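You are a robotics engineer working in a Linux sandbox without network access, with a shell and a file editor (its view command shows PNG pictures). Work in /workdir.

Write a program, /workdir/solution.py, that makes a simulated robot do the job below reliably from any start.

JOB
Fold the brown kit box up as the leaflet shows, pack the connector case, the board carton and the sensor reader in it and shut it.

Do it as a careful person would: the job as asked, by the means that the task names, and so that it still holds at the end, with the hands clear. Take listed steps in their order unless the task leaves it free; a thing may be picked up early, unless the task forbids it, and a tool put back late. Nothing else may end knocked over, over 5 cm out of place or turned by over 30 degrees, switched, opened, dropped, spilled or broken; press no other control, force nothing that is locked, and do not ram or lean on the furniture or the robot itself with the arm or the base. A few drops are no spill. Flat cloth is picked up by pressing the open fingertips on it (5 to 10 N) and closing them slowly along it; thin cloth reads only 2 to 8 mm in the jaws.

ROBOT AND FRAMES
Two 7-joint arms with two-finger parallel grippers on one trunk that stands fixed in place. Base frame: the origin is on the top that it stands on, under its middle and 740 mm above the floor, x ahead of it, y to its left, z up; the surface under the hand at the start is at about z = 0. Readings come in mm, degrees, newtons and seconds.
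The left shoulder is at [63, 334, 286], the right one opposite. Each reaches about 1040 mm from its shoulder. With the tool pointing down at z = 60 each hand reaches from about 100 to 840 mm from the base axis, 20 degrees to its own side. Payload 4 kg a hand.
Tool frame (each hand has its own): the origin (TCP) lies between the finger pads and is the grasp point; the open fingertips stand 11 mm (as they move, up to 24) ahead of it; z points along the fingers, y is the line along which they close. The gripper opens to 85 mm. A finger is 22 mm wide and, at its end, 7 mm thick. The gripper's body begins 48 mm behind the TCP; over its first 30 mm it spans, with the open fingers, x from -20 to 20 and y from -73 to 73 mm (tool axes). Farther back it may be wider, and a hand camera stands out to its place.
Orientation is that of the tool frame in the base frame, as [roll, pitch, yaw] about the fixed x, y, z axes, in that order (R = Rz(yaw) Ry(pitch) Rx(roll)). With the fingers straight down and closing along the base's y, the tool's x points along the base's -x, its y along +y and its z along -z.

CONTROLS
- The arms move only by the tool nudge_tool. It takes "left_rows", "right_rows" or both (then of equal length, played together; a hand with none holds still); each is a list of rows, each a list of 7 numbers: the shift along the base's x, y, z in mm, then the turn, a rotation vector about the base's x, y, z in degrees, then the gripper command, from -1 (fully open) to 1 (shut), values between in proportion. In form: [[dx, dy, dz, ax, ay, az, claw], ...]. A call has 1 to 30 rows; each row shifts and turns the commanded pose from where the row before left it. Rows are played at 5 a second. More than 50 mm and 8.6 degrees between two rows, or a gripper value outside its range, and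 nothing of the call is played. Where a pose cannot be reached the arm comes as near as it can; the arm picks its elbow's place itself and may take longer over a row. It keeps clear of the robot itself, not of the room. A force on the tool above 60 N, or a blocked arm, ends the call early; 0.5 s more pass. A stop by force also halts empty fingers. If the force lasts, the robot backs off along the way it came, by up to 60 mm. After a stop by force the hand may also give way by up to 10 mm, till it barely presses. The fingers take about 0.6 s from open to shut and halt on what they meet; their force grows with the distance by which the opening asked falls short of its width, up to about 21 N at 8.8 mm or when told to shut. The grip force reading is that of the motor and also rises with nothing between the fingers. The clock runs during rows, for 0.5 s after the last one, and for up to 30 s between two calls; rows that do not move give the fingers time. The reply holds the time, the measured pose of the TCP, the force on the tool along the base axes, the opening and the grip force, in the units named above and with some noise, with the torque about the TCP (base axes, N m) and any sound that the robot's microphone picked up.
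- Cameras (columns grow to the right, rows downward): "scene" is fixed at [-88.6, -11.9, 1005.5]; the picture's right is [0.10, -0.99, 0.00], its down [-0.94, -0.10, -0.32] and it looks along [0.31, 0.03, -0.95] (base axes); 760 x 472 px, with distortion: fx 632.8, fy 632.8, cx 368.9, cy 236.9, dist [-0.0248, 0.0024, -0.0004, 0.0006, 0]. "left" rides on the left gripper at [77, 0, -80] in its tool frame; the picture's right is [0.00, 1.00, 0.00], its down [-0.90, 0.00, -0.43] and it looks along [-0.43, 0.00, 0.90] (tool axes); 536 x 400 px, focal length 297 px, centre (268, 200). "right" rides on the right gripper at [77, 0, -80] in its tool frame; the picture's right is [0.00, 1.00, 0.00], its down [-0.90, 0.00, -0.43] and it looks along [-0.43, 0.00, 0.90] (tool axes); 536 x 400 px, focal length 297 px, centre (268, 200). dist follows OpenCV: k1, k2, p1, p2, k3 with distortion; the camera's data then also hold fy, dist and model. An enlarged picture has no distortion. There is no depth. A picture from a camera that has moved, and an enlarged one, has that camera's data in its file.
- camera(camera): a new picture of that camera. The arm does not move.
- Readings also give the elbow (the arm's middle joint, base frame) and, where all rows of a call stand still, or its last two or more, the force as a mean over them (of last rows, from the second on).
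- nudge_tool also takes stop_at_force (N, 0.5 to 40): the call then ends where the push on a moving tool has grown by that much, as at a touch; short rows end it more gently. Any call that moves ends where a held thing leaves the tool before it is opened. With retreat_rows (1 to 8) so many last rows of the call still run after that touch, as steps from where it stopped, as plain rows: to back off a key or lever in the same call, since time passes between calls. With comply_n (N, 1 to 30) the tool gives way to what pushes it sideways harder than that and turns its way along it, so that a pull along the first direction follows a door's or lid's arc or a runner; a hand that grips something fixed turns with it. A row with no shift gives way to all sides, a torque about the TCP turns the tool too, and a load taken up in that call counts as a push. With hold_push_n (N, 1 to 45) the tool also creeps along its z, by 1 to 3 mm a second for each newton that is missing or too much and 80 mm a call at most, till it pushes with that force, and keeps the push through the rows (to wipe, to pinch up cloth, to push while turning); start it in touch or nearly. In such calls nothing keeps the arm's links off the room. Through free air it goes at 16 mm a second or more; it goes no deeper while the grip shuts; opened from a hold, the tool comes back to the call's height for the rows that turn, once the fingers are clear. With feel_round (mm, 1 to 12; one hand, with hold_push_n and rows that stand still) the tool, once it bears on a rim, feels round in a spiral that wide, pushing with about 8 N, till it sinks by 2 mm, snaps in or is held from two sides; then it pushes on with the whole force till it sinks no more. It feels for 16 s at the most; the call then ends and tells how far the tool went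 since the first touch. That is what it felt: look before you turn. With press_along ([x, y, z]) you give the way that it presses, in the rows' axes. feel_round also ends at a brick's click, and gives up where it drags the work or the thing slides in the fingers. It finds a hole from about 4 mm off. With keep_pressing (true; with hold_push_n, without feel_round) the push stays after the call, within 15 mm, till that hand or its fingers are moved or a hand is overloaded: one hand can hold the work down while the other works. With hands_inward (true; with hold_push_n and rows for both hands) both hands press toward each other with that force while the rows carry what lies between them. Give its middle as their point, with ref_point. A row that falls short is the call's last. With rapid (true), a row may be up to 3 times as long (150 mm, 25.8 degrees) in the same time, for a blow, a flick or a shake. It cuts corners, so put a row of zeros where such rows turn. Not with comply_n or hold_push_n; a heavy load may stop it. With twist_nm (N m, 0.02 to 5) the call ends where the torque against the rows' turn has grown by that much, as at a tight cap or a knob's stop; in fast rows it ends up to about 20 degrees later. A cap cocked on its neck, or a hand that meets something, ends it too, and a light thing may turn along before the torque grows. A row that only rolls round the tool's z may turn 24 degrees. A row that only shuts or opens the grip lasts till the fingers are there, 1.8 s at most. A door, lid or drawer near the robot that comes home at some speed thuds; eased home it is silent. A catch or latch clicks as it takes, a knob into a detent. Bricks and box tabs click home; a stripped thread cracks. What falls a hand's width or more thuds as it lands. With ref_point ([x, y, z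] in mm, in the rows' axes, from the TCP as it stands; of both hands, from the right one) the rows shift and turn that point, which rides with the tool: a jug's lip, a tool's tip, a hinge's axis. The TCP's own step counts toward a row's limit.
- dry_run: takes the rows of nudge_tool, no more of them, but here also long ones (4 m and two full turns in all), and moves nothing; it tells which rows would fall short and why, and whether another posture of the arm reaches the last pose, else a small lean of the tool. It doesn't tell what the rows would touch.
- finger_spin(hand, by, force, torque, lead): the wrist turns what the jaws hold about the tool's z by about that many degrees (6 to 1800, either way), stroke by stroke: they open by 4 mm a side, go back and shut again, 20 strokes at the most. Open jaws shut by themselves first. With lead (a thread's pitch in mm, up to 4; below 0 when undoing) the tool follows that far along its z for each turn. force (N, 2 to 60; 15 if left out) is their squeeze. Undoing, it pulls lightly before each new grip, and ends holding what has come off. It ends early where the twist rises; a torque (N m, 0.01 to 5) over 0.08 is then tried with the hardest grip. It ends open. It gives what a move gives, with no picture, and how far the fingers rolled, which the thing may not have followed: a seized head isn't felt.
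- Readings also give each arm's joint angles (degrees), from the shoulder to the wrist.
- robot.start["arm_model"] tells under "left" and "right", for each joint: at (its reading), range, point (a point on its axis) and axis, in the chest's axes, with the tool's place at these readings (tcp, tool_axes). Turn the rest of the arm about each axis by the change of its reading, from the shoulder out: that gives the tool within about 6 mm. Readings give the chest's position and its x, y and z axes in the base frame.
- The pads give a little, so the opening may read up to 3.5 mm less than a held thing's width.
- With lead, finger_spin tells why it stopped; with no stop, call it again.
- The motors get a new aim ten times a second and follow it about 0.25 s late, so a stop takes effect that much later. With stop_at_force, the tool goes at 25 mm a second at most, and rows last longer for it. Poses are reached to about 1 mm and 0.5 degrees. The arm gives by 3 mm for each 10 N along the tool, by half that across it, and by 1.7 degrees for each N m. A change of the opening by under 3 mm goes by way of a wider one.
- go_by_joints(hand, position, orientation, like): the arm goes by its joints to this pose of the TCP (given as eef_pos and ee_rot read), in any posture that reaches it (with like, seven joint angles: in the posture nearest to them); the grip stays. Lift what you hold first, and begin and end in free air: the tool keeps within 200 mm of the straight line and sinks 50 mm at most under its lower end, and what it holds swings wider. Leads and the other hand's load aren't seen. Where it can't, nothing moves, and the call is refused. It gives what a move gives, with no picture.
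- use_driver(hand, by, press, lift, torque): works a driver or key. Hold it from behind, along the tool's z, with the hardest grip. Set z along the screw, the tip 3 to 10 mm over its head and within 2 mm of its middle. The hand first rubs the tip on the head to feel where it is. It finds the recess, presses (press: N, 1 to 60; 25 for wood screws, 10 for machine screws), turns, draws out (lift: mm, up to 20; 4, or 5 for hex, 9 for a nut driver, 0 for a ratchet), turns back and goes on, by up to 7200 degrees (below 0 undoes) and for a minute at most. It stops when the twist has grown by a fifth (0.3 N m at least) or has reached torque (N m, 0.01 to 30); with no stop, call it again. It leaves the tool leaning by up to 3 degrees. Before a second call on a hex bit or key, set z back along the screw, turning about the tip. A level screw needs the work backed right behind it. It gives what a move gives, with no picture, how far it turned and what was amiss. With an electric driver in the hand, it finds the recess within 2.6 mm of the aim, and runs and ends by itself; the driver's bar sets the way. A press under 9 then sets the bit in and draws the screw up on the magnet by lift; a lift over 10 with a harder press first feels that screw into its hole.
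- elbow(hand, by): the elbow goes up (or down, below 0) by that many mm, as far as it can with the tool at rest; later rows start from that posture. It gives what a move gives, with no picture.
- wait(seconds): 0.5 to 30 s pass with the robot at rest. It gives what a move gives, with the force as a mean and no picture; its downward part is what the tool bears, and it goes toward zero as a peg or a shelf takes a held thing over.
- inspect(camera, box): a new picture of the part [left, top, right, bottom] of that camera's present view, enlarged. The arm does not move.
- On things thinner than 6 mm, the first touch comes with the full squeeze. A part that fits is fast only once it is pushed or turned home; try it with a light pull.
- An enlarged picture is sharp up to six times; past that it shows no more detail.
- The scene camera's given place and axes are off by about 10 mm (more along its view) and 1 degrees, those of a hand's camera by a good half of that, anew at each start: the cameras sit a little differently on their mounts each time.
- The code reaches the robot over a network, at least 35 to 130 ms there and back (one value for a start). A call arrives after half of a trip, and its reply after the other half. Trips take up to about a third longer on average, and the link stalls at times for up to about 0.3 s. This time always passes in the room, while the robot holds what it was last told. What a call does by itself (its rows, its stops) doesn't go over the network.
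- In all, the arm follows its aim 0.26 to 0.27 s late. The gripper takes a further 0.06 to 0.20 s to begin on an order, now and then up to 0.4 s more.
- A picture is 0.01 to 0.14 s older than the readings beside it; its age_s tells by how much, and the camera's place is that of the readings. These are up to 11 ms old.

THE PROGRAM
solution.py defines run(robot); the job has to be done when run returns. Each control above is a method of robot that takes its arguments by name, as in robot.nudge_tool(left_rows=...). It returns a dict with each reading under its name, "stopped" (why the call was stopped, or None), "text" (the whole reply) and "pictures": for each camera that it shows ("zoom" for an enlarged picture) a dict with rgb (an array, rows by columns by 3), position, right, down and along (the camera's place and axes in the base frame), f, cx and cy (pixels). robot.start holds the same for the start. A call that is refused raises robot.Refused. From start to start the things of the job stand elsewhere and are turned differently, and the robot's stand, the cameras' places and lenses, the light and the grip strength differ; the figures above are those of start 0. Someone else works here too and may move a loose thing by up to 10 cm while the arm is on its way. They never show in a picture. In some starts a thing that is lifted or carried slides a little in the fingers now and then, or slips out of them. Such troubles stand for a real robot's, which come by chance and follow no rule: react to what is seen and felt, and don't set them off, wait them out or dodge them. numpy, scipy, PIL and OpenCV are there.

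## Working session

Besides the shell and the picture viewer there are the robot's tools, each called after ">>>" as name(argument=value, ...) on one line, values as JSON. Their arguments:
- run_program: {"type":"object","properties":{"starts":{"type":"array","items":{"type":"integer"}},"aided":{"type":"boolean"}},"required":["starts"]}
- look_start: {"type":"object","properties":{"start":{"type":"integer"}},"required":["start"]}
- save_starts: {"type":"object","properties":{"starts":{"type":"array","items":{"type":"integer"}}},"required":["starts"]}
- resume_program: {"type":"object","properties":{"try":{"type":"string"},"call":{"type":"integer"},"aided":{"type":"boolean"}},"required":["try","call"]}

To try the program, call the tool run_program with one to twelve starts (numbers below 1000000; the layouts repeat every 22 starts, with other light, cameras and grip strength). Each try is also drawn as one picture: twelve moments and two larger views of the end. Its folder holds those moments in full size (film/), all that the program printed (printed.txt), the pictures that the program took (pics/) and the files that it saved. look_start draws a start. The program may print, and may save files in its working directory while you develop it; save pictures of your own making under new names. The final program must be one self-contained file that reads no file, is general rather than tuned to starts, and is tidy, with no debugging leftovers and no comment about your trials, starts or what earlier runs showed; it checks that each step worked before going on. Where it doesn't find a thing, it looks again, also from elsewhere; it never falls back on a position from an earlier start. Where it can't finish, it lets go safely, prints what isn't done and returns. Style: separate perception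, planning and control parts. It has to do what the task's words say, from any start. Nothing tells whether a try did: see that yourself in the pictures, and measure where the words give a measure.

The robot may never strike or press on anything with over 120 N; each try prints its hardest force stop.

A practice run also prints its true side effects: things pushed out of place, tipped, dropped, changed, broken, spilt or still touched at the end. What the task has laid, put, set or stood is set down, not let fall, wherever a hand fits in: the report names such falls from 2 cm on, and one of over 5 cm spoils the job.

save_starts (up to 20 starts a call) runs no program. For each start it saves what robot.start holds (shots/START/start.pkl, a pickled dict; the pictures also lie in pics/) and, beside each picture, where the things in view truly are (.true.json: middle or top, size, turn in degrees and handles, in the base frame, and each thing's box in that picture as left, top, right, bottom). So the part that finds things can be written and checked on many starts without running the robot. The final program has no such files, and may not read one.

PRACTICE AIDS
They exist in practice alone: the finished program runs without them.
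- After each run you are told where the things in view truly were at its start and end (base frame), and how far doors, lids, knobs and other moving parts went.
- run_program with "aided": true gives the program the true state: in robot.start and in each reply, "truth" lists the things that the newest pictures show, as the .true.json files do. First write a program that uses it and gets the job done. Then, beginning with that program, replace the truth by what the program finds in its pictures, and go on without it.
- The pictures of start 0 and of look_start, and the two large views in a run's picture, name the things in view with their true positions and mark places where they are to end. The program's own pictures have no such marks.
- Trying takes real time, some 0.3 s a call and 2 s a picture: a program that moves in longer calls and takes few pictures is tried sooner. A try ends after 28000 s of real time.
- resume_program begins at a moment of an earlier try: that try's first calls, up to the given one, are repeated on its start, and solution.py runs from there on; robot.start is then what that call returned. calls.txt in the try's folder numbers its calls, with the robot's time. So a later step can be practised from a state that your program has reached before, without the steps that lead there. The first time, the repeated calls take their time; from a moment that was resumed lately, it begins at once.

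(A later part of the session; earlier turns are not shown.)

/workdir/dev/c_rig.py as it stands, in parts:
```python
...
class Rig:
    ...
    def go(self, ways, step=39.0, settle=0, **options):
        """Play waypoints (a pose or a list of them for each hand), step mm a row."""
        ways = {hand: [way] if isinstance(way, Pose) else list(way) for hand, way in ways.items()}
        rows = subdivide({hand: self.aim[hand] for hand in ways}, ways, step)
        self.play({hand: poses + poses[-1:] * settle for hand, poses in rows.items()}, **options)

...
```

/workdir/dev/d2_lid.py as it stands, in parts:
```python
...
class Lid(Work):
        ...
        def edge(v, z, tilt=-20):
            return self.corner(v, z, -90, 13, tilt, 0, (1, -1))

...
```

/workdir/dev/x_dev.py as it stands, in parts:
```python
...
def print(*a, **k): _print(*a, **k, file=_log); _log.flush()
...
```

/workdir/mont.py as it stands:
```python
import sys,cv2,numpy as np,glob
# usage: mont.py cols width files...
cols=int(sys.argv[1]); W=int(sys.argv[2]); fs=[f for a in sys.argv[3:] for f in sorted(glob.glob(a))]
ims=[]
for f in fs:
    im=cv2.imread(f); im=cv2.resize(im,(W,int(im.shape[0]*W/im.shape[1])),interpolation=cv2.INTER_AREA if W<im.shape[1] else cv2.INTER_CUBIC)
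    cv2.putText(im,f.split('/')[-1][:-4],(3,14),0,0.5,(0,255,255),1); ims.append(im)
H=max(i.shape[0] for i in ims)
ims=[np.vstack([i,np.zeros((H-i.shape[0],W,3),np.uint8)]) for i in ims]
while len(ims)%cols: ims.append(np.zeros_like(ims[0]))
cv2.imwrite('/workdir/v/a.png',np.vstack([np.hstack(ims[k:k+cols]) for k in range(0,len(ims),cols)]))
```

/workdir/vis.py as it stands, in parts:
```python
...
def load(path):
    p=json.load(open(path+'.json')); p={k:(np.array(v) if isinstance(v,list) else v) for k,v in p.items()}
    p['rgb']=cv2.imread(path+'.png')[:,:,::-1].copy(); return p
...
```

```bash
cd /workdir && cat dev/d_steps.py
```

```text
BASE_U, BASE_V, SIDE_V = 76.5, 56.6, 53.3
CARD, CREASE_Z = 3.0, 1.5


def polar(radius, degrees):
    return radius * np.cos(np.radians(degrees)), radius * np.sin(np.radians(degrees))


class Work:
    def __init__(self, rig, mirror):
        self.rig, self.mirror = rig, mirror
        self.front, self.lid = ("right", "left") if mirror > 0 else ("left", "right")

    def locate(self):
        self.box = self.rig.frame(self.mirror)
        return self.box

    def clamp_carry(self, goal):
        rig, box = self.rig, self.locate()
        grips = {self.front: (1, 0, (0, 0)), self.lid: (-1, 0, (0, -14))}

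        def poses(frame, reach, height):
            found = {}
            for hand, (s, cam, _) in grips.items():
                point = (s * (102 + PAD_HALF_WIDTH + reach), 157, height)
                lean = rig.arms[hand].ease(frame.world(point)) @ frame.axes[:2, :2]
                found[hand] = frame.tip(point, cam, (s * min(s * lean[0], 2), lean[1]))
            return found
        rig.room.lamp = 500; rig.fly(poses(box, 8, 40), 110); rig.room.lamp = LAMP_DISTANCE
        rig.go(poses(box, 8, 8))
        rig.go(poses(box, 8, 0.5), 3, 1); rig.show('down', *HANDS, f=box)
        rig.go(poses(box, -4, 0.5), 3, 1); rig.show('clamp', *HANDS, f=box)
        path = []
        foot, away = rig.room.leaflet
        for t in np.linspace(0, 1, 11)[1:]:
            frame = Frame(box.centre + t * (goal.centre - box.centre), box.v_azimuth + t * wrap(goal.v_azimuth - box.v_azimuth), self.mirror)
            over = ((frame.world([[55, 228.5, 0], [-55, 228.5, 0], [125, 170, 0], [-125, 170, 0]]) - foot) @ away).max() + 10
            path.append(poses(Frame(frame.centre - max(over, 0) * away, frame.v_azimuth, self.mirror), -4, 1.0))
        rig.go({hand: [p[hand] for p in path] for hand in HANDS}, 15, 1); rig.show('carried', *HANDS, f=goal)
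        rig.go(poses(goal, 6, 1.0), 4)
        rig.go(poses(goal, 8, 50))

    def hold_pose(self, at, cam, lean, height):
        return self.box.tip((*at, height), cam, lean)

    def press(self, hand, force):
        missing = force - self.rig.force(hand)[2]
        if missing > 4 and REAL:
            self.rig.go({hand: raised(self.rig.aim[hand], -min(missing / 2.2, 6))}, 4)

    def lift_off(self, *hands, by=45):
        rig = self.rig
        rig.go({hand: [raised(rig.aim[hand], 9), raised(rig.aim[hand], by)] for hand in hands}, 20)

    def raise_edge(self, hand, finger, length, preload, sink, to=60):
        first = [finger(polar(length, a)[0] - preload, 1 - sink + polar(0.9 * length, a)[1]) for a in range(5, 30, 5)]
        top = polar(0.9 * length, 25)[1]
        self.rig.go({hand: first + [finger(length + 2, top - 6), finger(length + 3, 0.5 - sink / 2)]}, 6); self.rig.show('first', hand, f=self.box)
        start = polar(length, 8)[1] + sink / 2
        self.rig.go({hand: [finger(polar(length, a)[0] - preload * np.interp(a, (8, 60), (0.95, 0.2)), polar(length, a)[1] - start)
                            for a in [8, 13, *range(20, to + 1, 8)]]}, 6)

    def fold(self, folder, out, crease, length, cam, lean, along, hold, preload, sink, along2=None, lift_to=60, relax=0.05):
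        """Lift a flat panel by its edge and bend it over; out: azimuth from crease to edge."""
        rig, box, holder = self.rig, self.locate(), other(folder)
        n, e = heading(out), heading(out + 90)

        def finger(reach, height, along=along):
            return box.tip(n * (crease + reach + PAD_HALF_WIDTH) + e * along + UP * height, cam, lean)
        rig.fly({holder: self.hold_pose(*hold, 50), folder: finger(length + 7, 50)})
        rig.go({holder: self.hold_pose(*hold, 9), folder: finger(length + 7, 6)}, 20)
        rig.trim(*HANDS)
        rig.go({holder: self.hold_pose(*hold, -10), folder: finger(length + 7, -min(sink, 2))}, 5, 1); rig.show('down', holder, folder, f=box)
        self.press(holder, 28)
        rig.go({folder: finger(length - preload, -sink)}, 4, 1); rig.show('edge', holder, folder, f=box)
        if REAL and -rig.force(folder) @ box.axes @ n > -preload * 0.6: raise Fault('no edge')
        self.raise_edge(folder, finger, length, preload, sink); rig.show('lifted', folder, f=box)
        if REAL and -rig.force(folder) @ box.axes @ n > -0.8: raise Fault('slipped')
        radius = 0.76 * length
        along2 = along if along2 is None else along2

        def over(a):
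            reach, height = polar(radius, a)
            return finger(reach + CREASE_Z * np.sin(np.radians(a)), height + CREASE_Z * (1 - np.cos(np.radians(a))),
                          np.interp(a, (60, 100), (along, along2)))
        return finger, over

    def bend(self, folder, over, angle, dwell, back_to=65):
        rig = self.rig
        rig.go({folder: [over(a) for a in np.linspace(70, angle, 7)]}, 6); rig.show('over', folder, f=self.box)
        target = rig.aim[folder].p[2]
        for _ in range(3):
            high = rig.measured(folder).p[2] - target
            if high < 1 or rig.force(folder)[2] > 35: break
            rig.go({folder: raised(rig.aim[folder], -min(1.3 * high, 7))}, 4); rig.show('over', folder, f=self.box)
        rig.go({folder: [rig.aim[folder]] * dwell + [over(a) for a in np.linspace(angle, back_to, 6)[1:]]}, 12)
        self.lift_off(*HANDS); rig.show('rest')

    def side(self, s):
        rig = self.rig; rig.tag = 'side%d' % s
        if s > 0:
            _, over = self.fold(self.front, 0, BASE_U, 39, 180, (2, 0), -20, ((-40, 20), 180, (-6, 12)), 9.5, 3, along2=-40)
        else:
            _, over = self.fold(self.front, 180, BASE_U, 39, 0, (0, 0), 32, ((40, 10), 0, (14, 12)), 6.5, 1, along2=42)
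        self.bend(self.front, over, 164, 5)

    def ear(self, hand, s, t, cam, bias, hold, angle=155):
        rig, box, holder = self.rig, self.locate(), other(hand); rig.tag = 'ear%d%d' % (s, t)
        R = tool_axes(cam)

        def finger(a, height=5.0, off=0.0):
            along = np.array([-s * np.sin(np.radians(a)), t * np.cos(np.radians(a)), 0])
            normal = np.array([s * np.cos(np.radians(a)), t * np.sin(np.radians(a)), 0])
            support = PAD_HALF_WIDTH * abs(normal @ R[:, 0]) + PAD_THICKNESS * abs(normal @ R[:, 1])
            lean = np.interp(a, (-10, 15), (0, 7)) * normal[:2] + bias * along[:2]
            return box.tip(np.array([s * 78, t * SIDE_V, height]) + np.interp(a, (0, 90), (35, 31)) * along + (CREASE_Z + support + off) * normal, cam, lean)
        if hold:
            rig.fly({holder: self.hold_pose(*hold, 50), hand: finger(-35, 55, 9)}, 58)
            rig.go({holder: self.hold_pose(*hold, 9), hand: finger(-35, 20, 9)})
            rig.go({holder: self.hold_pose(*hold, -7), hand: finger(-35, 5, 9)}, 5)
        else:
            rig.fly({hand: finger(-35, 55, 9)}, 58)
            rig.go({hand: finger(-35, 5, 9)}, 25)
        rig.trim(hand)
        rig.go({hand: [finger(a) for a in np.linspace(-35, 70, 9)]}, 9); rig.show('ear', hand, f=box)
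        rig.go({hand: [finger(a) for a in np.linspace(70, angle, 8)[1:]]}, 8, 3, stop_at_force=15); rig.show('ear', hand, f=box)
        rig.go({hand: [finger(angle - 25), finger(95), finger(65), finger(65, 58)]}, 18); rig.show('rest')

    def ears(self):
        self.ear(self.front, 1, -1, -45, 0, ((0, 120), 135, (8, 8)))
        self.lift_off(self.lid)
        self.ear(self.lid, -1, -1, -135, 0, ((50, -120), -45, (15, 0)))
        self.ear(self.lid, -1, 1, -25, -8, None)
        self.ear(self.lid, 1, 1, 45, 0, None)

    def stand(self, hand, s, cam):
        rig, box = self.rig, self.box; rig.tag = 'stand'

        def finger(u, height):
            return box.tip((s * u, 25, height), cam, (0, 0))
        rig.fly({hand: finger(104, 58)}, 58)
        rig.go({hand: [finger(104, 33), finger(97, 33)]}, 20); rig.trim(hand)
        rig.go({hand: finger(77 + 12.4, 33)}, 4); rig.show('stand', hand, f=box)
        rig.go({hand: [finger(100, 33), finger(100, 58)]}, 20); rig.show('rest')

    def front_wall(self):
        rig, box, hand, holder = self.rig, self.locate(), self.front, self.lid
        rig.tag = 'front'
        hold = ((-3, 20), 90, (10, 31))

        def finger(a, off, z=0.0):
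            reach, height = polar(68, a)
            return box.tip((71.2 + PAD_HALF_WIDTH + off, -BASE_V - reach, height + z), 0)
        if rig.force(holder)[2] < 15:
            rig.fly({holder: self.hold_pose(*hold, 50), hand: finger(0, 8, 50)}, spare=50)
            rig.go({holder: self.hold_pose(*hold, 9), hand: finger(0, 8, 6)}, 20, 1)
            rig.trim(*HANDS)
        else:
            rig.go({hand: [raised(rig.aim[hand], 20), finger(0, 8, 20), finger(0, 8, 6)]}, 30, 1); rig.trim(hand)
        rig.go({holder: self.hold_pose(*hold, -10), hand: finger(0, 6, -1)}, 5, 1); rig.show('down', holder, hand, f=box)
        rig.press(holder, 28)
        rig.go({hand: finger(0, -5, -1)}, 4, 1); rig.show('edge', hand, f=box)
        rig.go({hand: [finger(a, -5, -1) for a in range(5, 45, 5)]}, 8); rig.show('first', hand, f=box)
        rig.go({hand: [finger(a, -5, -1) for a in range(50, 90, 10)]}, 8); rig.show('second', hand, f=box)
        rig.go({hand: [finger(70, -4), finger(60, 10)]}, 15); rig.show('set', hand, f=box)

    def roll(self):
        rig, box, hand, holder = self.rig, self.locate(), self.front, self.lid
        rig.tag = 'roll'

        def tip(v, z, w=42.0):
            """v: the inner pad's face"""
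            point = box.world((0, v - w / 2, z))
            return box.tip((0, v, z), 0, (float(np.interp(v, (-130, -60), (16, 6))), 0), w, (0, 1))

        def wall(a):
            reach, height = polar(68, a)
            return tip(-BASE_V - reach - 8, height)

        def roof(a, radius=32.0):
            reach, height = polar(radius, a)
            return tip(-BASE_V + reach - 8 * np.sin(np.radians(a)), 41 + height + 1.5)

        def inner(a):
            reach, height = polar(26, a)
            v = -BASE_V + 7 + reach - 1.5 * np.sin(np.radians(a))
            return tip(v, 41 + height + 1.5 * np.cos(np.radians(a)), v + BASE_V + 1.5 + np.interp(a, (-90, -58, -40, 0), (0, 2, 6, 7)))
        rig.go({hand: [raised(rig.aim[hand], 20), tip(-BASE_V - 88, 80), tip(-BASE_V - 88, 28)]}, 25); rig.trim(hand)
        rig.go({hand: [wall(a) for a in (30, 45, 60, 75, 90)]}, 10); rig.show('wall', holder, hand, f=box)
        rig.go({hand: [roof(a, 33) for a in range(75, -1, -15)]}, 6); rig.show('roof', hand, f=box)
        rig.go({hand: [tip(-24.5, 30, 39), tip(-24.5, 7, 39)]}, 5, 1); rig.show('down', hand, f=box)
        rig.go({hand: [box.tip((0, -59 + max(w, 11) / 2, 7), 0, (6, 0), w) for w in (32, 26, 21, 16, 11, 6, 0)]}, 4, 2); rig.show('squeeze', hand, f=box)
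        for z in (4, 1, -2, -5):
            rig.go({hand: box.tip((0, -53.5, z), 0, (6, 0), 0)}, 3, 1); rig.show('seat %d' % z, hand, f=box)
        rig.go({hand: box.tip((0, -53.5, 3), 0, (6, 0), 0)}, 3, 1); rig.show('seat', hand, f=box)
        rig.go({hand: box.tip((0, -53.5, 4), 0, (6, 0), 26)}, 5, 3); rig.show('open', hand, f=box)
        self.lift_off(*HANDS, by=70); rig.show('rest')
        rig.call('wait', seconds=5); rig.pic('left'); rig.show('later')
```

```bash
cd /workdir && cat dev/d2_lid.py dev/e8.py dev/e7.py fake.py mk.sh last.sh
```

```text
Flap = namedtuple("Flap", "out crease length hinge")  # azimuth from crease to edge, crease's place, sizes


class Lid(Work):
    def along(self, hand, direction):
        return float(self.box.local(self.rig.measured(hand).p) @ direction)

    def crease(self, folder, flap, along, cam, lean, hold, angle, dwell=3):
        """Lift a flat panel by its edge and bend it over."""
        rig, box, holder = self.rig, self.locate(), other(folder)
        n, e, length = heading(flap.out), heading(flap.out + 90), flap.length
        shift = 0.0

        def finger(reach, height):
            return box.tip(n * (flap.crease + shift + reach + PAD_HALF_WIDTH) + e * along + UP * height, cam, lean)
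        rig.fly({holder: self.hold_pose(*hold, 50), folder: finger(length + 7, 50)})
        rig.go({holder: self.hold_pose(*hold, 9), folder: finger(length + 7, 6)}, 20, 1)
        rig.trim(*HANDS)
        rig.go({holder: self.hold_pose(*hold, -10), folder: finger(length + 7, -1)}, 5, 1); rig.show('down', holder, folder, f=box)
        rig.press(holder, 30)
        push, reach, sink = 4.0 * flap.hinge / length, length - 4, 1.5
        for _ in range(4):
            rig.go({folder: finger(reach, -sink)}, 4, 1); rig.show('edge', holder, folder, f=box)
            missing = push - rig.force(folder) @ box.axes @ n
            if missing < 1.5 or not REAL: break
            reach -= np.clip(missing / 1.8, 1, 4)
            sink += max(0.0, rig.measured(folder).p[2] - finger(reach, 0).p[2])
        preload = (rig.measured(folder).p - rig.aim[folder].p) @ box.axes @ n
        shift = reach + preload - length + 0.5
        if not REAL: shift, preload = 0, 6
        print('shift %.1f preload %.1f sink %.1f' % (shift, preload, sink))
        self.raise_edge(folder, finger, length, preload, sink); rig.show('lifted', folder, f=box)
        if REAL and -rig.force(folder) @ box.axes @ n > -0.8: raise Fault('slipped')

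        def over(a):
            radius = length * np.interp(a, (125, 160), (0.76, 1.2))
            return finger(polar(radius, a)[0] + CREASE_Z * np.sin(np.radians(a)),
                          polar(min(radius, length), a)[1] + CREASE_Z * (1 - np.cos(np.radians(a))))
        self.bend(folder, over, angle, dwell)

    def lid_flaps(self, far=True, flap=True):
        if far: self.rig.tag = 'farwing'; self.crease(self.lid, Flap(0, 72, 30, 92), 160, 180, (0, 8), ((-45, 115), 0, (-8, -8)), 166)
        if flap: self.rig.tag = 'flap'; self.crease(self.lid, Flap(90, 198.7, 29.8, 132), -20, 90, (8, 0), ((-30, 110), -45, (0, -10)), 112)
        self.rig.tag = 'nearwing'; self.crease(self.lid, Flap(180, 72, 30, 92), -160, 180, (0, -8), ((45, 140), -45, (15, 0)), 166)

    def drag(self, goal):
        rig, box, hand = self.rig, self.locate(), self.front
        self.lift_off(self.lid, by=60)
        rig.go({hand: goal.tip((0, -53.5, 4), 0, (6, 0), 0)}, 12, 1); rig.show('dragged', hand)
        rig.go({hand: goal.tip((0, -53.5, 4), 0, (6, 0), 26)}, 5, 2)
        self.lift_off(hand, by=60)

    def pusher(self, total, radius=68.0):
        lean = np.interp(total, (30, 90), (8, 0)), np.interp(total, (30, 120, 170), (0, 8, 12))
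        if total <= 90:
            reach, height = polar(143.6, total)
            slant = np.interp(total, (70, 90), (1, 0)) * (103 - radius) * np.tan(np.radians(lean[1]))
            v, z = BASE_V + reach + 1.5 - slant, max(height - (103 - radius), 12)
        else:
            reach, height = polar(radius, total)
            v, z = BASE_V + reach + 1.5 * np.sin(np.radians(total)), 40.5 + height - 1.5 * np.cos(np.radians(total))
        return self.box.tip((0, v + PAD_HALF_WIDTH, z - 3.0 * np.interp(total, (90, 180), (1, 1))), 90, lean)

    def back_wall(self):
        rig, box, hand, holder = self.rig, self.locate(), self.lid, self.front
        rig.tag = 'back'
        hold = ((0, 0), -90, (13, -24))
        hinge = np.array([0, BASE_V, CREASE_Z])

        def pinch(angle, w, height=9.0):
            pose = tip_pose((72, 158, height), tool_axes(90, (0, 27)), w)
            R = turn([angle, 0, 0])
            return box.place(Pose(hinge + R @ (pose.p - hinge), R @ pose.R, w))
        rig.fly({holder: self.hold_pose(*hold, 55), hand: pinch(0, 26, 55)})
        rig.go({holder: self.hold_pose(*hold, 9), hand: pinch(0, 26)}, 20, 1); rig.trim(*HANDS)
        rig.go({holder: self.hold_pose(*hold, -6), hand: pinch(0, 26)}, 5)
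        rig.press(holder, 20)
        rig.go({hand: pinch(0, 0)}, 5, 1); rig.show('pinch', holder, hand, f=box)
        rig.go({hand: [pinch(a, 0) for a in range(6, 48, 6)]}, 12); rig.show('raised', holder, hand, f=box)
        rig.go({hand: [pinch(30, 0), pinch(18, 0), pinch(18, 26), pinch(18, 26, 50)]}, 20); rig.show('free', hand, f=box)
        self.back_up()

    def back_up(self):
        rig, box, hand, holder = self.rig, self.locate(), self.lid, self.front
        behind = box.tip((0, 234, 95), 90, (8, 0))
        rig.go({hand: [behind, raised(behind, -83)]}); rig.trim(hand)
        rig.go({hand: [self.pusher(a) for a in range(12, 103, 10)]}, 12, 2); rig.show('up', holder, hand, f=box)
        rig.go({hand: [self.pusher(a) for a in range(90, 30, -10)] + [box.tip((0, 222, 45), 90, (8, 0))]}, 25); rig.show('rest', hand, f=box)
        self.lift_off(holder, by=60); rig.show('rest')

    def corner(self, v, z, cam, across, tilt, w, toward, side=0):
        """Pose whose fingertip corner farthest toward (v, z) lies at v, z; side picks the finger on that side in v."""
        R = turn([-tilt, 0, 0]) @ tool_axes(cam, (across, 0))
        ys = [s * y for s in (-1, 1) if side * s * R[1, 1] >= 0 for y in (w / 2, w / 2 + PAD_THICKNESS)]
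        corners = np.array([(x, y, finger_length(w)) for x in (-PAD_HALF_WIDTH, PAD_HALF_WIDTH) for y in ys]) @ R.T
        best = corners[np.argmax(corners[:, 1:] @ toward)]
        return self.box.place(Pose(np.array([-corners[:, 0].mean(), v - best[1], z - best[2]]), R, w))

    def shut(self):
        rig, box, hand, holder = self.rig, self.locate(), self.lid, self.front
        rig.tag = 'shut'
        W = 62.0

        def edge(v, z, tilt=-20):
            return self.corner(v, z, -90, 13, tilt, 0, (1, -1))

        def behind(a):
            if a <= 60:
                v, z = polar(143.6, a)
                return self.corner(BASE_V + v - 10, z - 22, 0, 16, 38, W, (-1, 0), -1)
            v, z = polar(np.interp(a, (60, 90), (118, 94)), a)
            return self.corner(BASE_V + v + 1.5, z + 1.5, 0, 14, 40, W, (-1, 0), -1)

        def on_lid(a, off=0.0):
            v, z = polar(55, 90 + a)
            out, rise = polar(1.5 + off, a)
            return self.corner(BASE_V + v + out, 40.5 + z + rise, 0, 12, 42, W, (-out, -rise), -1)

        def fork(a, off=0.0):
            """rear pad's edge behind the back wall, front pad's edge on the lid"""
            tilt = np.interp(a, (52, 90), (42, 14))
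            R = turn([-tilt, 0, 0]) @ tool_axes(0, (12, 0))
            v = 59.0 - W * np.cos(np.radians(tilt))
            z = 40.5 + (BASE_V - v) / np.tan(np.radians(a)) + (1.5 + off) / np.sin(np.radians(a))
            return self.corner(v, z, 0, 12, tilt, W, (0.3, -1), -1)
        rig.fly({holder: edge(-45, 68), hand: behind(28)})
        rig.go({holder: edge(-45, 53), hand: behind(28)}, 20, 1); rig.trim(*HANDS)
        rig.go({holder: edge(-45, 39)}, 5); rig.show('hold', holder, f=box)
        rig.press(holder, 25)
        rig.go({hand: [behind(a) for a in range(30, 91, 10)]}, 12); rig.show('90', holder, hand, f=box)
        rig.go({hand: [on_lid(a) for a in (10, 20, 30, 40, 46)] + [fork(52)]}, 8, 1); rig.show('52', holder, hand, f=box)
        if rig.force(hand)[2] > 6: raise Fault('jam')
        rig.go({holder: raised(rig.aim[holder], 14)}, 5); rig.show('let go', hand, f=box)
        rig.go({holder: [edge(-64, 60), edge(-64, 113), edge(-43, 113), edge(-43, 104)]}, 20, 1); rig.trim(holder); rig.show('over', holder, hand, f=box)
        for a, z, tilt in ((53, 97, -20), (56, 86, -20), (60, 76, -20), (65, 66, -18), (71, 55, -15), (77, 45, -12)):
            rig.go({holder: edge(-43, z, tilt), hand: fork(a, 0.5)}, 4); rig.show('%d' % a, holder, hand, f=box)
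            if a in (65, 77): rig.pic('right')
        rig.go({hand: fork(80)}, 3); rig.show('80', holder, hand, f=box)
        rig.go({holder: edge(-53, 46, -12)}, 3); rig.show('away', holder, hand, f=box)
        rig.go({hand: fork(87)}, 3, 1); rig.show('87', holder, hand, f=box)
        rig.go({holder: [edge(-53, 65, -12), edge(-28, 65, -12)]}, 15)
        for z in (52, 46, 41):
            rig.go({holder: edge(-28, z, -12)}, 5, 1); rig.show('press', holder, f=box)
        self.lift_off(hand, by=50); rig.show('off', holder, f=box)
        self.lift_off(holder, by=50); rig.show('off', holder, f=box)
        rig.call('wait', seconds=10); rig.pic('right'); rig.show('later')

def run(robot):
    g = DevRig(robot); g.leaf(); w = Lid(g, 1)
    goal = Frame((240, -75), 90, 1)
    g.room.lamp = 490
    try:
        if not REAL:
            robot.put(goal); g.pic('scene'); w.locate()
            g.fly({'right': w.hold_pose((-45, 115), 0, (-8, -8), 60), 'left': w.hold_pose((110, 160), 180, (0, 8), 60)})
        HIDE.update(['lbe','rbe','lfe','rfe','ls','rs','fw','wt', 'iw']); g.pic('scene')
        w.shut()
    except Fault as e:
        import traceback; print('FAULT', e, [(f.name, f.lineno) for f in traceback.extract_tb(e.__traceback__)][1:4], {h: I(g.aim[h].p) for h in HANDS})
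    print('real', time.time() - T0)

def run(robot):
    g = DevRig(robot); g.leaf(); w = Lid(g, 1)
    goal = Frame((240, -75), 90, 1)
    g.room.lamp = 490
    try:
        if not REAL:
            robot.put(goal); g.pic('scene'); w.locate()
            g.fly({'right': goal.tip((0, -53.5, 60), 0, (6, 0), 0), 'left': w.hold_pose((-3, 60), 90, (10, 31), 60)})
        else:
            g.aim['right'] = g.aim['right']._replace(w=0.0); g.pic('scene')
            w.drag(goal)
        HIDE.update(['lbe','rbe','lfe','rfe','ls','rs','fw','wt']); g.pic('scene')
        w.lid_flaps(); g.pic('left')
    except Fault as e:
        import traceback; print('FAULT', e, [(f.name, f.lineno) for f in traceback.extract_tb(e.__traceback__)][1:4], {h: I(g.aim[h].p) for h in HANDS})
    print('real', time.time() - T0)
"""kinematic dry run: python3 fake.py START [func]"""
import sys,pickle,json,numpy as np
from scipy.spatial.transform import Rotation
G={}; exec(compile(open('/workdir/solution.py').read(),'solution.py','exec'),G)
class Fake:
    class Refused(Exception): pass
    def __init__(s,n):
        st=pickle.load(open(f'/workdir/shots/{n}/start.pkl','rb')); s.T={}
        for c in('scene','left','right'):
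            for t in json.load(open(f'/workdir/shots/{n}/pics/000_{c}.true.json'))['things']: s.T[t['name']]=t
        s.arms={h:G['Arm'](st['arm_model'][h],np.array(st['chest position'])) for h in G['HANDS']}
        s.q={h:np.array(st[h+'_joint angles']) for h in s.arms}; s.t=0; s.fake=True
        s.cmd={h:G['Pose'](*s.arms[h].forward(s.q[h])[:2],85.) for h in s.arms}
        s.start=dict(st,truth=list(s.T.values()))
    def reply(s):
        r={'time':s.t,'stopped':None,'text':'','pictures':{},'truth':list(s.T.values())}
        for h,c in s.cmd.items():
            r.update({h+'_eef_pos':c.p,h+'_ee_rot':Rotation.from_matrix(c.R).as_euler('xyz',degrees=True),h+'_width':c.w,h+'_ft_force':[0,0,0],h+'_joint angles':s.q[h]})
        return r
    def nudge_tool(s,left_rows=None,right_rows=None,**k):
        for h,rows in(('left',left_rows),('right',right_rows)):
            for r in rows or []:
                assert np.linalg.norm(r[:3])<=50 and np.linalg.norm(r[3:6])<=8.6
                c=s.cmd[h]; s.cmd[h]=G['Pose'](c.p+r[:3],G['turn'](r[3:6])@c.R,(1-r[6])*42.5)
                q=s.arms[h].follow(s.q[h],s.cmd[h],40)
                if q is not None: s.q[h]=q
        s.t+=0.65+0.2*len(left_rows or right_rows); return s.reply()
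    def go_by_joints(s,hand,position,orientation,like):
        s.q[hand]=np.array(like); s.cmd[hand]=G['Pose'](np.array(position),Rotation.from_euler('xyz',orientation,degrees=True).as_matrix(),s.cmd[hand].w); s.t+=3; return s.reply()
    def camera(s,**k): return s.reply()
    inspect=wait=camera
    def put(s,f):
        b=s.T['brown kit box']; b['centre']=[*f.centre[:2],2]; b['yaw']=f.v_azimuth-90; s.T.pop('brown kit box lid',None)
if __name__=='__main__':
    r=Fake(int(sys.argv[1])); G[sys.argv[2] if len(sys.argv)>2 else 'run'](r); print('sim time',round(r.t))
#!/bin/bash
cd /workdir/dev; cat "$@" > ../solution.py; python3 -c "import ast;ast.parse(open('/workdir/solution.py').read())"
#!/bin/bash
cd /workdir; d=$(ls -d runs/* | tail -1); echo $d; cut -c1-${2:-200} $d/log.txt; ls $d/pics/*.png >/dev/null 2>&1 && python3 mont.py ${1:-3} 480 $(ls $d/pics/*.png | tail -n +2 | tail -6); date
```

```bash
cd /workdir && python3 - <<'E'
s=open('dev/d2_lid.py').read()
s=s.replace("rig.go({holder: [edge(-53, 65, -12), edge(-28, 65, -12)]}, 15)","rig.go({holder: [edge(-53, 65, -12), edge(-36, 65, -25)]}, 15)")
s=s.replace("rig.go({holder: edge(-28, z, -12)}, 5, 1)","rig.go({holder: edge(-36, z, -25)}, 5, 1)")
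open('dev/d2_lid.py','w').write(s)
E
./mk.sh a_geom.py b_arm.py c_rig.py x_dev.py d_steps.py d2_lid.py e8.py && python3 fake.py 6
```

```text
  swing  r 192 37 94 | 78 25 5 125 10 21 -83 | dq 0 dt 3.0
  swing  l 350 88 94 | 32 26 -3 122 -11 28 155 | dq 0 dt 3.0
  swing shut r 245 -139 94 | 43 25 31 138 -54 44 -53 | dq 0 dt 3.0
  swing shut l 270 140 120 | 42 15 0 131 0 33 138 | dq 0 dt 3.0
  swing shut l 245 140 94 | -13 35 -19 139 -52 36 51 | dq 0 dt 3.0
  !shut #32 clear 29 slack 4 | r 34 33 25 141 -70 43 -32 l-r row0 11 5
real 1.1953628063201904
sim time 51
```

>>> resume_program(try="048_start6", call=174, aided=true)

```text
start 6: the program ran to its end; ended at 484 s after 31 calls; force stops 0; side effects: none; picture: runs/051_start6/film.png
truly, at the start (base frame, mm): brown kit box middle [146.0, 22.0, 2.0], turned -80.0 degrees; connector case middle [3.0, 176.0, 9.0], turned -16.0 degrees; brown kit box inside top [147.0, 22.0, 3.0], turned -80.0 degrees; board carton middle [238.0, 309.0, 9.0], turned 127.0 degrees; sensor reader middle [267.0, -304.0, 9.0], turned -68.0 degrees; box leaflet middle [483.0, -78.0, 133.0], turned -97.0 degrees; brown kit box right lid wing middle [308.0, -38.0, 2.0], turned to 0.0 degrees (shut 90.0, open 0.0); brown kit box lid flap middle [357.0, 57.0, 2.0], turned to 0.0 degrees (shut 90.0, open 0.0); brown kit box lid middle [291.0, 46.0, 2.0], turned to -0.0 degrees (shut 90.0, open 0.0); brown kit box right back ear middle [236.0, -60.0, 2.0], turned to 0.0 degrees (shut 90.0, open 0.0); brown kit box back wall middle [221.0, 35.0, 2.0], turned to -0.0 degrees (shut 90.0, open 0.0); brown kit box left lid wing middle [279.0, 132.0, 2.0], turned to 0.0 degrees (shut 90.0, open 0.0); brown kit box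 right side middle [162.0, -73.0, 2.0], turned to 0.0 degrees (shut 90.0, open 0.0); hub hood middle [245.0, 725.0, 40.0], turned -90.0 degrees; brown kit box left back ear middle [204.0, 129.0, 2.0], turned to 0.0 degrees (shut 90.0, open 0.0)
truly, at the end (base frame, mm): brown kit box middle [239.0, -72.0, 2.0], turned -3.0 degrees; connector case middle [3.0, 176.0, 9.0], turned -16.0 degrees; brown kit box inside top [239.0, -71.0, 3.0], turned -3.0 degrees; board carton middle [238.0, 309.0, 9.0], turned 127.0 degrees; sensor reader middle [267.0, -304.0, 9.0], turned -68.0 degrees; brown kit box wall top middle [236.0, -126.0, 41.0], turned to 88.1 degrees (shut 90.0, open 0.0); brown kit box lid middle [239.0, -65.0, 42.0], turned to 91.5 degrees (shut 90.0, open 0.0); brown kit box lid flap middle [236.0, -118.0, 29.0], turned to 85.7 degrees (shut 90.0, open 0.0); brown kit box inner wall middle [236.0, -123.0, 22.0], turned to 92.6 degrees (shut 90.0, open 0.0); brown kit box front wall middle [235.0, -129.0, 21.0], turned to 89.3 degrees (shut 90.0, open 0.0); brown kit box back wall middle [242.0, -15.0, 21.0], turned to 86.5 degrees (shut 90.0, open 0.0); brown kit box right lid wing middle [312.0, -72.0, 28.0], turned to 86.9 degrees (shut 90.0, open 0.0); brown kit box left lid wing middle [166.0, -64.0, 28.0], turned to 87.2 degrees (shut 90.0, open 0.0); brown kit box right side middle [315.0, -77.0, 21.0], turned to 88.9 degrees (shut 90.0, open 0.0); brown kit box left side middle [162.0, -68.0, 21.0], turned to 88.9 degrees (shut 90.0, open 0.0); box leaflet middle [483.0, -78.0, 133.0], turned -97.0 degrees
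truly, parts that move: brown kit box right lid wing turns from 90 (shut) to 0 (open) degrees: 0 at the start, 0 to 86.9 on the way, 86.9 at the end; brown kit box lid flap turns from 90 (shut) to 0 (open) degrees: 0 at the start, 0 to 96.3 on the way, 85.7 at the end; brown kit box lid turns from 90 (shut) to 0 (open) degrees: -0 at the start, -0 to 91.5 on the way, 91.5 at the end; brown kit box right back ear turns from 90 (shut) to 0 (open) degrees: 0 at the start, 0 to 90.1 on the way, 89.2 at the end; brown kit box back wall turns from 90 (shut) to 0 (open) degrees: -0 at the start, -0 to 90.7 on the way, 86.5 at the end; brown kit box left lid wing turns from 90 (shut) to 0 (open) degrees: 0 at the start, 0 to 87.3 on the way, 87.2 at the end; brown kit box right side turns from 90 (shut) to 0 (open) degrees: 0 at the start, 0 to 89 on the way, 88.9 at the end; brown kit box left back ear turns from 90 (shut) to 0 (open) degrees: 0 at the start, 0 to 90.1 on the way, 89.2 at the end
```

```bash
cd /workdir && ./last.sh
```

```text
runs/051_start6
  !shut #7 clear 76 slack 4 | r 39 31 25 141 -67 39 -42 right-leaf/lamp row0
hold #7 t=440 r e[0.1 0.2 5.4] F[ 1.   0.4 11. ] w0 llw=87 lf=48 rlw=86 | 237 -71 2 y-2 t1
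90 #9 t=446 r e[ 0.  -0.3  5.1] F[ 0.7 -2.1 24.1] w0 l e[ 2.2 -0.3 -0.5] F[-1.   0.6  0.1] w62 bw=86 llw=87 l=5 lf=48 rlw=86 | 237 -71 3 y-2 t1
52 #10 t=449 r e[-0.  -0.5  5. ] F[ 0.2 -3.1 23.6] w0 l e[ 0.4  0.4 -0.6] F[-0.8  1.9  0.8] w63 bw=91 llw=87 l=51 lf=48 rlw=86 | 237 -71 4 y-2 t3
  !shut #11 clear 60 slack 4 | r 40 28 27 141 -62 40 -47 l-r row2 11 5
let go #11 t=450 l e[ 0.9  0.  -0.4] F[0.1 1.  0.6] w62 bw=91 llw=87 l=48 lf=48 rlw=86 | 237 -75 2 y-3 t0
  !shut #12 clear 45 slack 3 | r 46 18 32 138 -48 46 -65 right-leaf/lamp row4
over #12 t=453 r e[0. 0. 0.] F[-0.1 -0.1  1.3] w0 l e[ 0.6  0.  -1.1] F[0.9 0.2 0.8] w62 bw=91 llw=87 l=49 lf=59 rlw=86 | 237 -75 2 y-3 t0
53 #13 t=454 r e[ 1.1  0.7 -0.5] F[ 0.8 -1.   2.4] w0 l e[ 1.6  0.4 -1.4] F[-0.3 -0.5 -0.3] w62 bw=89 llw=87 l=54 lf=62 rlw=86 | 238 -73 2 y-2 t0
56 #14 t=455 r e[ 0.4  0.8 -0.6] F[ 0.3 -1.6  1.9] w0 l e[ 1.1 -0.3 -1.1] F[-0.2  0.2  0.3] w62 bw=84 llw=87 l=64 lf=68 rlw=86 | 238 -73 2 y-2 t0
60 #15 t=456 r e[ 1.1 -0.1 -0.8] F[-0.2 -2.8  1. ] w0 l e[ 1.1 -0.2 -1.8] F[ 0.2  2.5 -0.3] w63 bw=83 llw=87 l=69 lf=77 rlw=86 | 238 -73 2 y-2 t0
65 #16 t=458 r e[ 1.9 -0.  -0.7] F[-0.9 -3.9  1.8] w0 l e[ 0.1  0.8 -1. ] F[0.8 3.5 0.2] w63 bw=84 llw=87 l=73 lf=84 rlw=86 | 239 -71 2 y-1 t0
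71 #18 t=459 r e[ 1.5 -0.3 -1.3] F[ 0.  -3.9  1.8] w0 l e[0.7 1.7 0.2] F[-0.   2.9 -0.9] w63 bw=85 llw=87 l=78 lf=88 rlw=86 | 239 -70 2 y-2 t0
77 #19 t=461 r e[ 0.8 -0.8 -1.4] F[-0.2 -1.6 -0.7] w0 l e[1.6 1.2 0.1] F[ 0.1  2.  -0.4] w75 bw=87 llw=87 l=75 lf=96 rlw=86 | 239 -68 2 y-3 t0
80 #21 t=462 r e[ 0.6 -0.6 -1.8] F[-0.9 -2.5 -0.4] w0 l e[2.4 1.7 0.6] F[0.5 4.9 5.7] w63 bw=89 llw=87 l=80 lf=95 rlw=87 | 239 -68 2 y-3 t0
away #22 t=463 r e[ 1.4 -0.6 -0.8] F[-0.4 -0.6  0.1] w0 l e[2.  0.5 0.4] F[0.2 3.2 3.4] w62 bw=88 llw=87 l=82 lf=93 rlw=87 | 239 -70 2 y-3 t0
87 #23 t=465 r e[ 1.4 -0.5 -0.9] F[-0.4  0.1 -0.6] w0 l e[ 1.7 -1.2 -0.3] F[-0.8  0.8  1.8] w62 bw=86 llw=87 l=90 lf=88 rlw=87 | 239 -72 2 y-3 t0
  !shut #24 clear 20 slack 3 | r 34 27 24 142 -65 42 -41 l-r row3 13 5
  !shut #25 clear 22 slack 3 | r 28 29 16 142 -68 38 -38 l-r row0 13 5
press #25 t=468 r e[ 0.9  1.2 -1.2] F[-0.1  1.  -0.1] w0 bw=86 llw=87 l=91 lf=88 rlw=87 | 239 -72 2 y-3 t0
  !shut #26 clear 26 slack 3 | r 28 31 15 142 -70 38 -36 l-r row0 11 5
press #26 t=469 r e[1.1 1.1 3.7] F[-1.2  0.6 15. ] w0 bw=86 llw=87 l=91 lf=87 rlw=87 | 239 -72 2 y-3 t0
  !shut #27 clear 27 slack 3 | r 27 32 15 142 -72 37 -34 l-r row0 11 5
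press #27 t=470 r e[1.  1.3 8.3] F[ 0.3 -0.9 28. ] w0 bw=86 llw=87 l=92 lf=86 rlw=87 | 239 -72 2 y-3 t0
off #28 t=472 r e[1.1 1.2 8.3] F[-0.2  0.1 27.6] w0 bw=86 llw=87 l=92 lf=86 rlw=87 | 239 -72 2 y-3 t0
  !shut #29 clear 25 slack 3 | r 31 21 19 140 -56 42 -52 l-r row0 14 2
off #29 t=473 r e[ 0.2  0.8 -1.3] F[ 0.3  0.4 -1.2] w0 bw=86 llw=87 l=92 lf=86 rlw=87 | 239 -72 2 y-3 t0
later #31 t=484 bw=86 llw=87 l=92 lf=86 rlw=87 | 239 -72 2 y-3 t0
real 85.01474809646606
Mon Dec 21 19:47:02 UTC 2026
```

View /workdir/runs/051_start6/film.png

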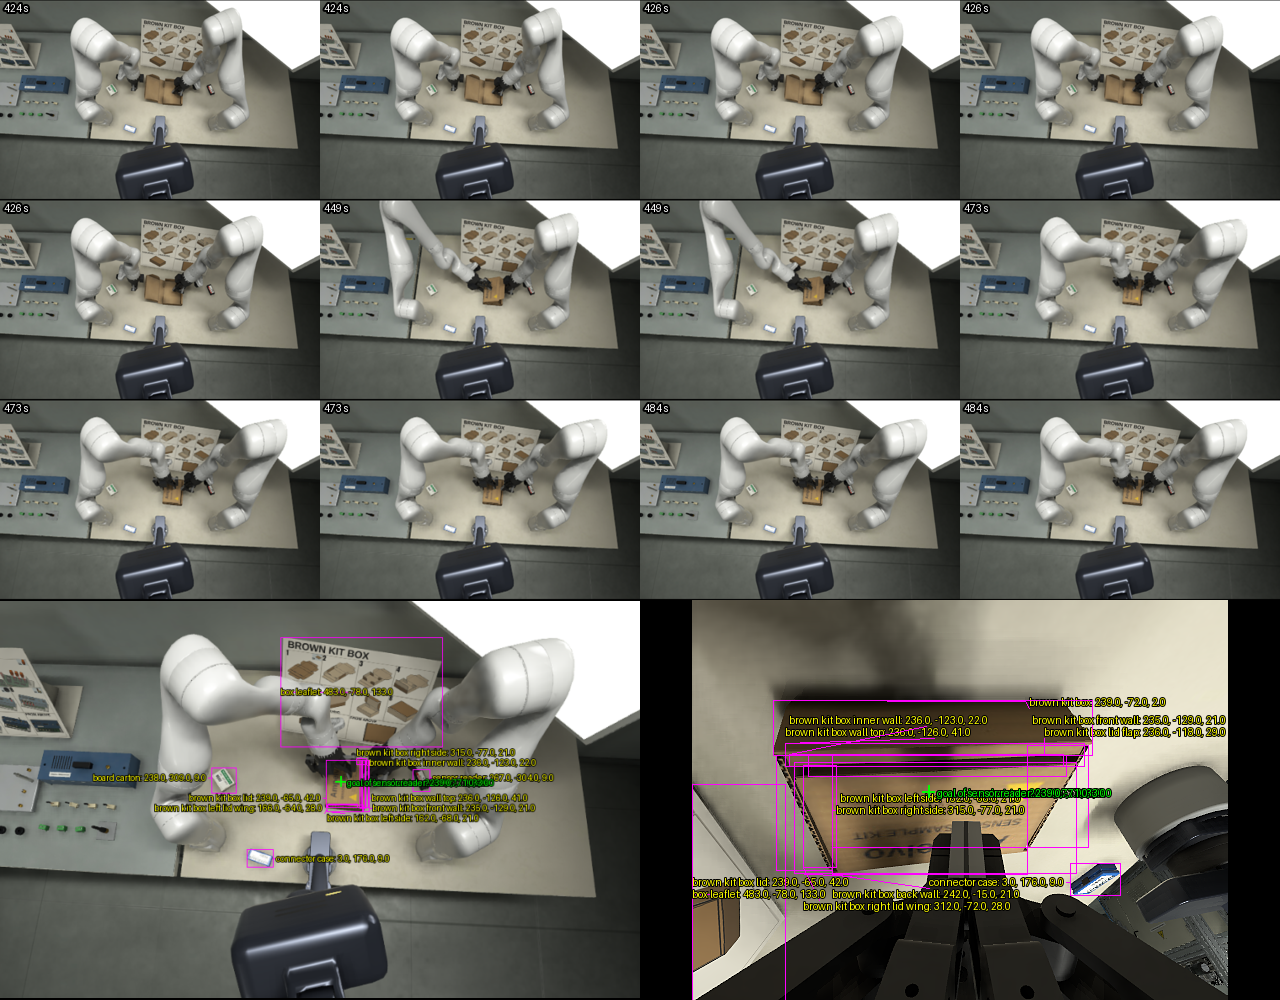

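```bash
cd /workdir
cp -r dev dev_bak_051; ls runs/051_start6/pics
```

```text
223_scene.json
223_scene.png
240_right.json
240_right.png
243_right.json
243_right.png
255_right.json
255_right.png
```

```bash
cd /workdir && cat > lay.py <<'E'
import json,numpy as np,cv2
def things(n):
    T={}
    for c in('scene','left','right'):
        for t in json.load(open(f'/workdir/shots/{n}/pics/000_{c}.true.json'))['things']: T[t['name']]=t
    return T
half=[(0,-141.5),(70,-138.5),(73,-103),(76.5,-56),(79.5,-102),(103,-102),(114,-78),(115.5,-53),(115.5,53),(114,78),(103,98),(79.5,98),(76.5,57),(72,100),(95,115),(102,133),(102,181),(72,192),(66,199),(55,228.5),(0,228.5)]
OUT=np.array(half+[(-u,v) for u,v in half[::-1]])
def rot(a): a=np.radians(a); return np.array([[np.cos(a),-np.sin(a)],[np.sin(a),np.cos(a)]])
def P(p): p=np.atleast_2d(p); return np.round(np.c_[(560-p[:,1]),(560-p[:,0])]*0.33).astype(np.int32)
if __name__=='__main__':
  tiles=[]
  for n in range(22):
    T=things(n); im=np.full((235,370,3),255,np.uint8)
    b=T['brown kit box']; cv2.fillPoly(im,[P(OUT@rot(b['yaw']).T+b['centre'][:2])],(120,170,210))
    cv2.polylines(im,[P(OUT+(232,-30))],True,(150,150,150))
    s=''
    for name,col,sz in(('connector case',(255,0,0),None),('board carton',(0,160,0),None),('sensor reader',(0,0,220),None)):
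        if name not in T: s+=' no '+name; continue
        t=T[name]; a,c=np.array(t['size'][:2])/2
        cv2.fillPoly(im,[P(np.array([(a,c),(a,-c),(-a,-c),(-a,c)])@rot(t['yaw']).T+t['centre'][:2])],col); s+=' | %s %s y%d'%(name[:4],np.round(t['centre'][:2]).astype(int),t['yaw'])
    t=T['box leaflet']; aw=rot(t['yaw']+90)[:,0]; f=np.array(t['centre'][:2])-96.5*aw; e=np.array([-aw[1],aw[0]])
    cv2.polylines(im,[P([f-215*e,f+215*e])],False,(0,0,0),2)
    for c,r in(((0,0),45),((63,334),50),((63,-334),50)): cv2.circle(im,tuple(map(int,P(c)[0])),int(r*.33),(90,90,90),-1)
    cv2.putText(im,str(n),(4,16),0,.55,(0,0,0),1); cv2.rectangle(im,(0,0),(369,234),(0,0,0))
    tiles.append(im); print(n,np.round(b['centre'][:2]),b['yaw'],s,[k for k in T if 'brown' not in k and k not in('connector case','board carton','sensor reader','box leaflet')])
  tiles+=[tiles[0]*0]*2
  cv2.imwrite('v/a.png',np.vstack([np.hstack(tiles[i:i+4]) for i in range(0,24,4)]))
  print(T['connector case'],T['board carton'],T['sensor reader'],T['box leaflet'])
E
python3 lay.py
```

```text
0 [152. -25.] -60.0  | conn [272 316] y-127 | boar [183 201] y22 | sens [ 236 -201] y-159 []
1 [ 78. 160.] -125.0  | conn [178 377] y160 | boar [300 427] y-144 | sens [ 112 -118] y-5 ['hub hood']
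2 [158.  11.] -115.0  | conn [323 147] y-168 | boar [228 163] y104 | sens [ 160 -264] y66 []
3 [154. -48.] -60.0  | conn [257 265] y-138 | boar [351 198] y164 | sens [ 328 -178] y67 []
4 [ 69. 165.] -115.0  | conn [184 381] y-169 | boar [291 377] y-137 | sens [ 80 -81] y139 ['hub hood']
5 [169. -64.] -92.0  | conn [ 64 165] y88 | boar [285  93] y-120 | sens [ 311 -263] y-24 []
6 [146.  22.] -80.0  | conn [  3 176] y-16 | boar [238 309] y127 | sens [ 267 -304] y-68 ['hub hood']
7 [167.  18.] -2.0  | conn [320 218] y-154 | boar [239 339] y129 | sens [ 242 -243] y148 []
8 [168.  41.] -86.0  | conn [187 213] y-55 | boar [329 258] y63 | sens [ 242 -207] y-148 ['hub hood']
9 [147.  15.] -106.0  | conn [ 65 210] y-24 | boar [283 220] y156 | sens [  23 -122] y32 []
10 [148.  14.] -83.0  | conn [132 195] y86 | boar [269 181] y-150 | sens [ 180 -172] y-5 []
11 [159. 128.] -115.0  | conn [187 338] y137 | boar [334 268] y-94 | sens [ 163 -170] y-83 ['hub hood']
12 [131.   4.] -83.0  | conn [276 326] y-15 | boar [158 235] y-81 | sens [ 177 -177] y169 ['hub hood']
13 [138.  -8.] -108.0  | conn [306  97] y104 | boar [308 235] y-98 | sens [ 199 -285] y-37 []
14 [124.  28.] -92.0  | conn [286 216] y-98 | boar [139 225] y130 | sens [ 204 -179] y123 []
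15 [168. -56.] -78.0  | conn [160 123] y104 | boar [306 220] y128 | sens [ 304 -218] y88 []
16 [ 94. 139.] -90.0  | conn [192 318] y-4 | boar [242 431] y134 | sens [ 191 -109] y135 ['hub hood']
17 [176.  -1.] -98.0  | conn [243 218] y-1 | boar [123 188] y168 | sens [  52 -188] y93 []
18 [146. 130.] -116.0  | conn [254 303] y160 | boar [348 370] y163 | sens [286 -95] y136 []
19 [140. -18.] -93.0  | conn [161 313] y82 | boar [168 188] y-129 | sens [ 245 -329] y17 []
20 [147.  22.] -103.0  | conn [313 151] y88 | boar [247 246] y127 | sens [ 178 -184] y16 []
21 [151.  26.] -108.0  | conn [208 262] y-3 | boar [322 240] y1 | sens [ 128 -153] y111 ['hub hood']
{'name': 'connector case', 'centre': [208.0, 262.0, 9.0], 'size': [32.0, 70.0, 17.0], 'yaw': -3.0, 'tilt': 0, 'foot_top_z': [0.0, 17.0]} {'name': 'board carton', 'centre': [322.0, 240.0, 9.0], 'size': [48.0, 62.0, 17.0], 'yaw': 1.0, 'tilt': 0, 'foot_top_z': [0.0, 17.0], 'box': [522, 0, 536, 22]} {'name': 'sensor reader', 'centre': [128.0, -153.0, 9.0], 'size': [28.0, 66.0, 17.0], 'yaw': 111.0, 'tilt': 0, 'foot_top_z': [0.0, 17.0]} {'name': 'box leaflet', 'centre': [481.0, -58.0, 133.0], 'size': [420.0, 193.0, 265.0], 'yaw': -90.0, 'tilt': 0, 'foot_top_z': [0.0, 265.0], 'box': [0, 61, 536, 400]}
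```

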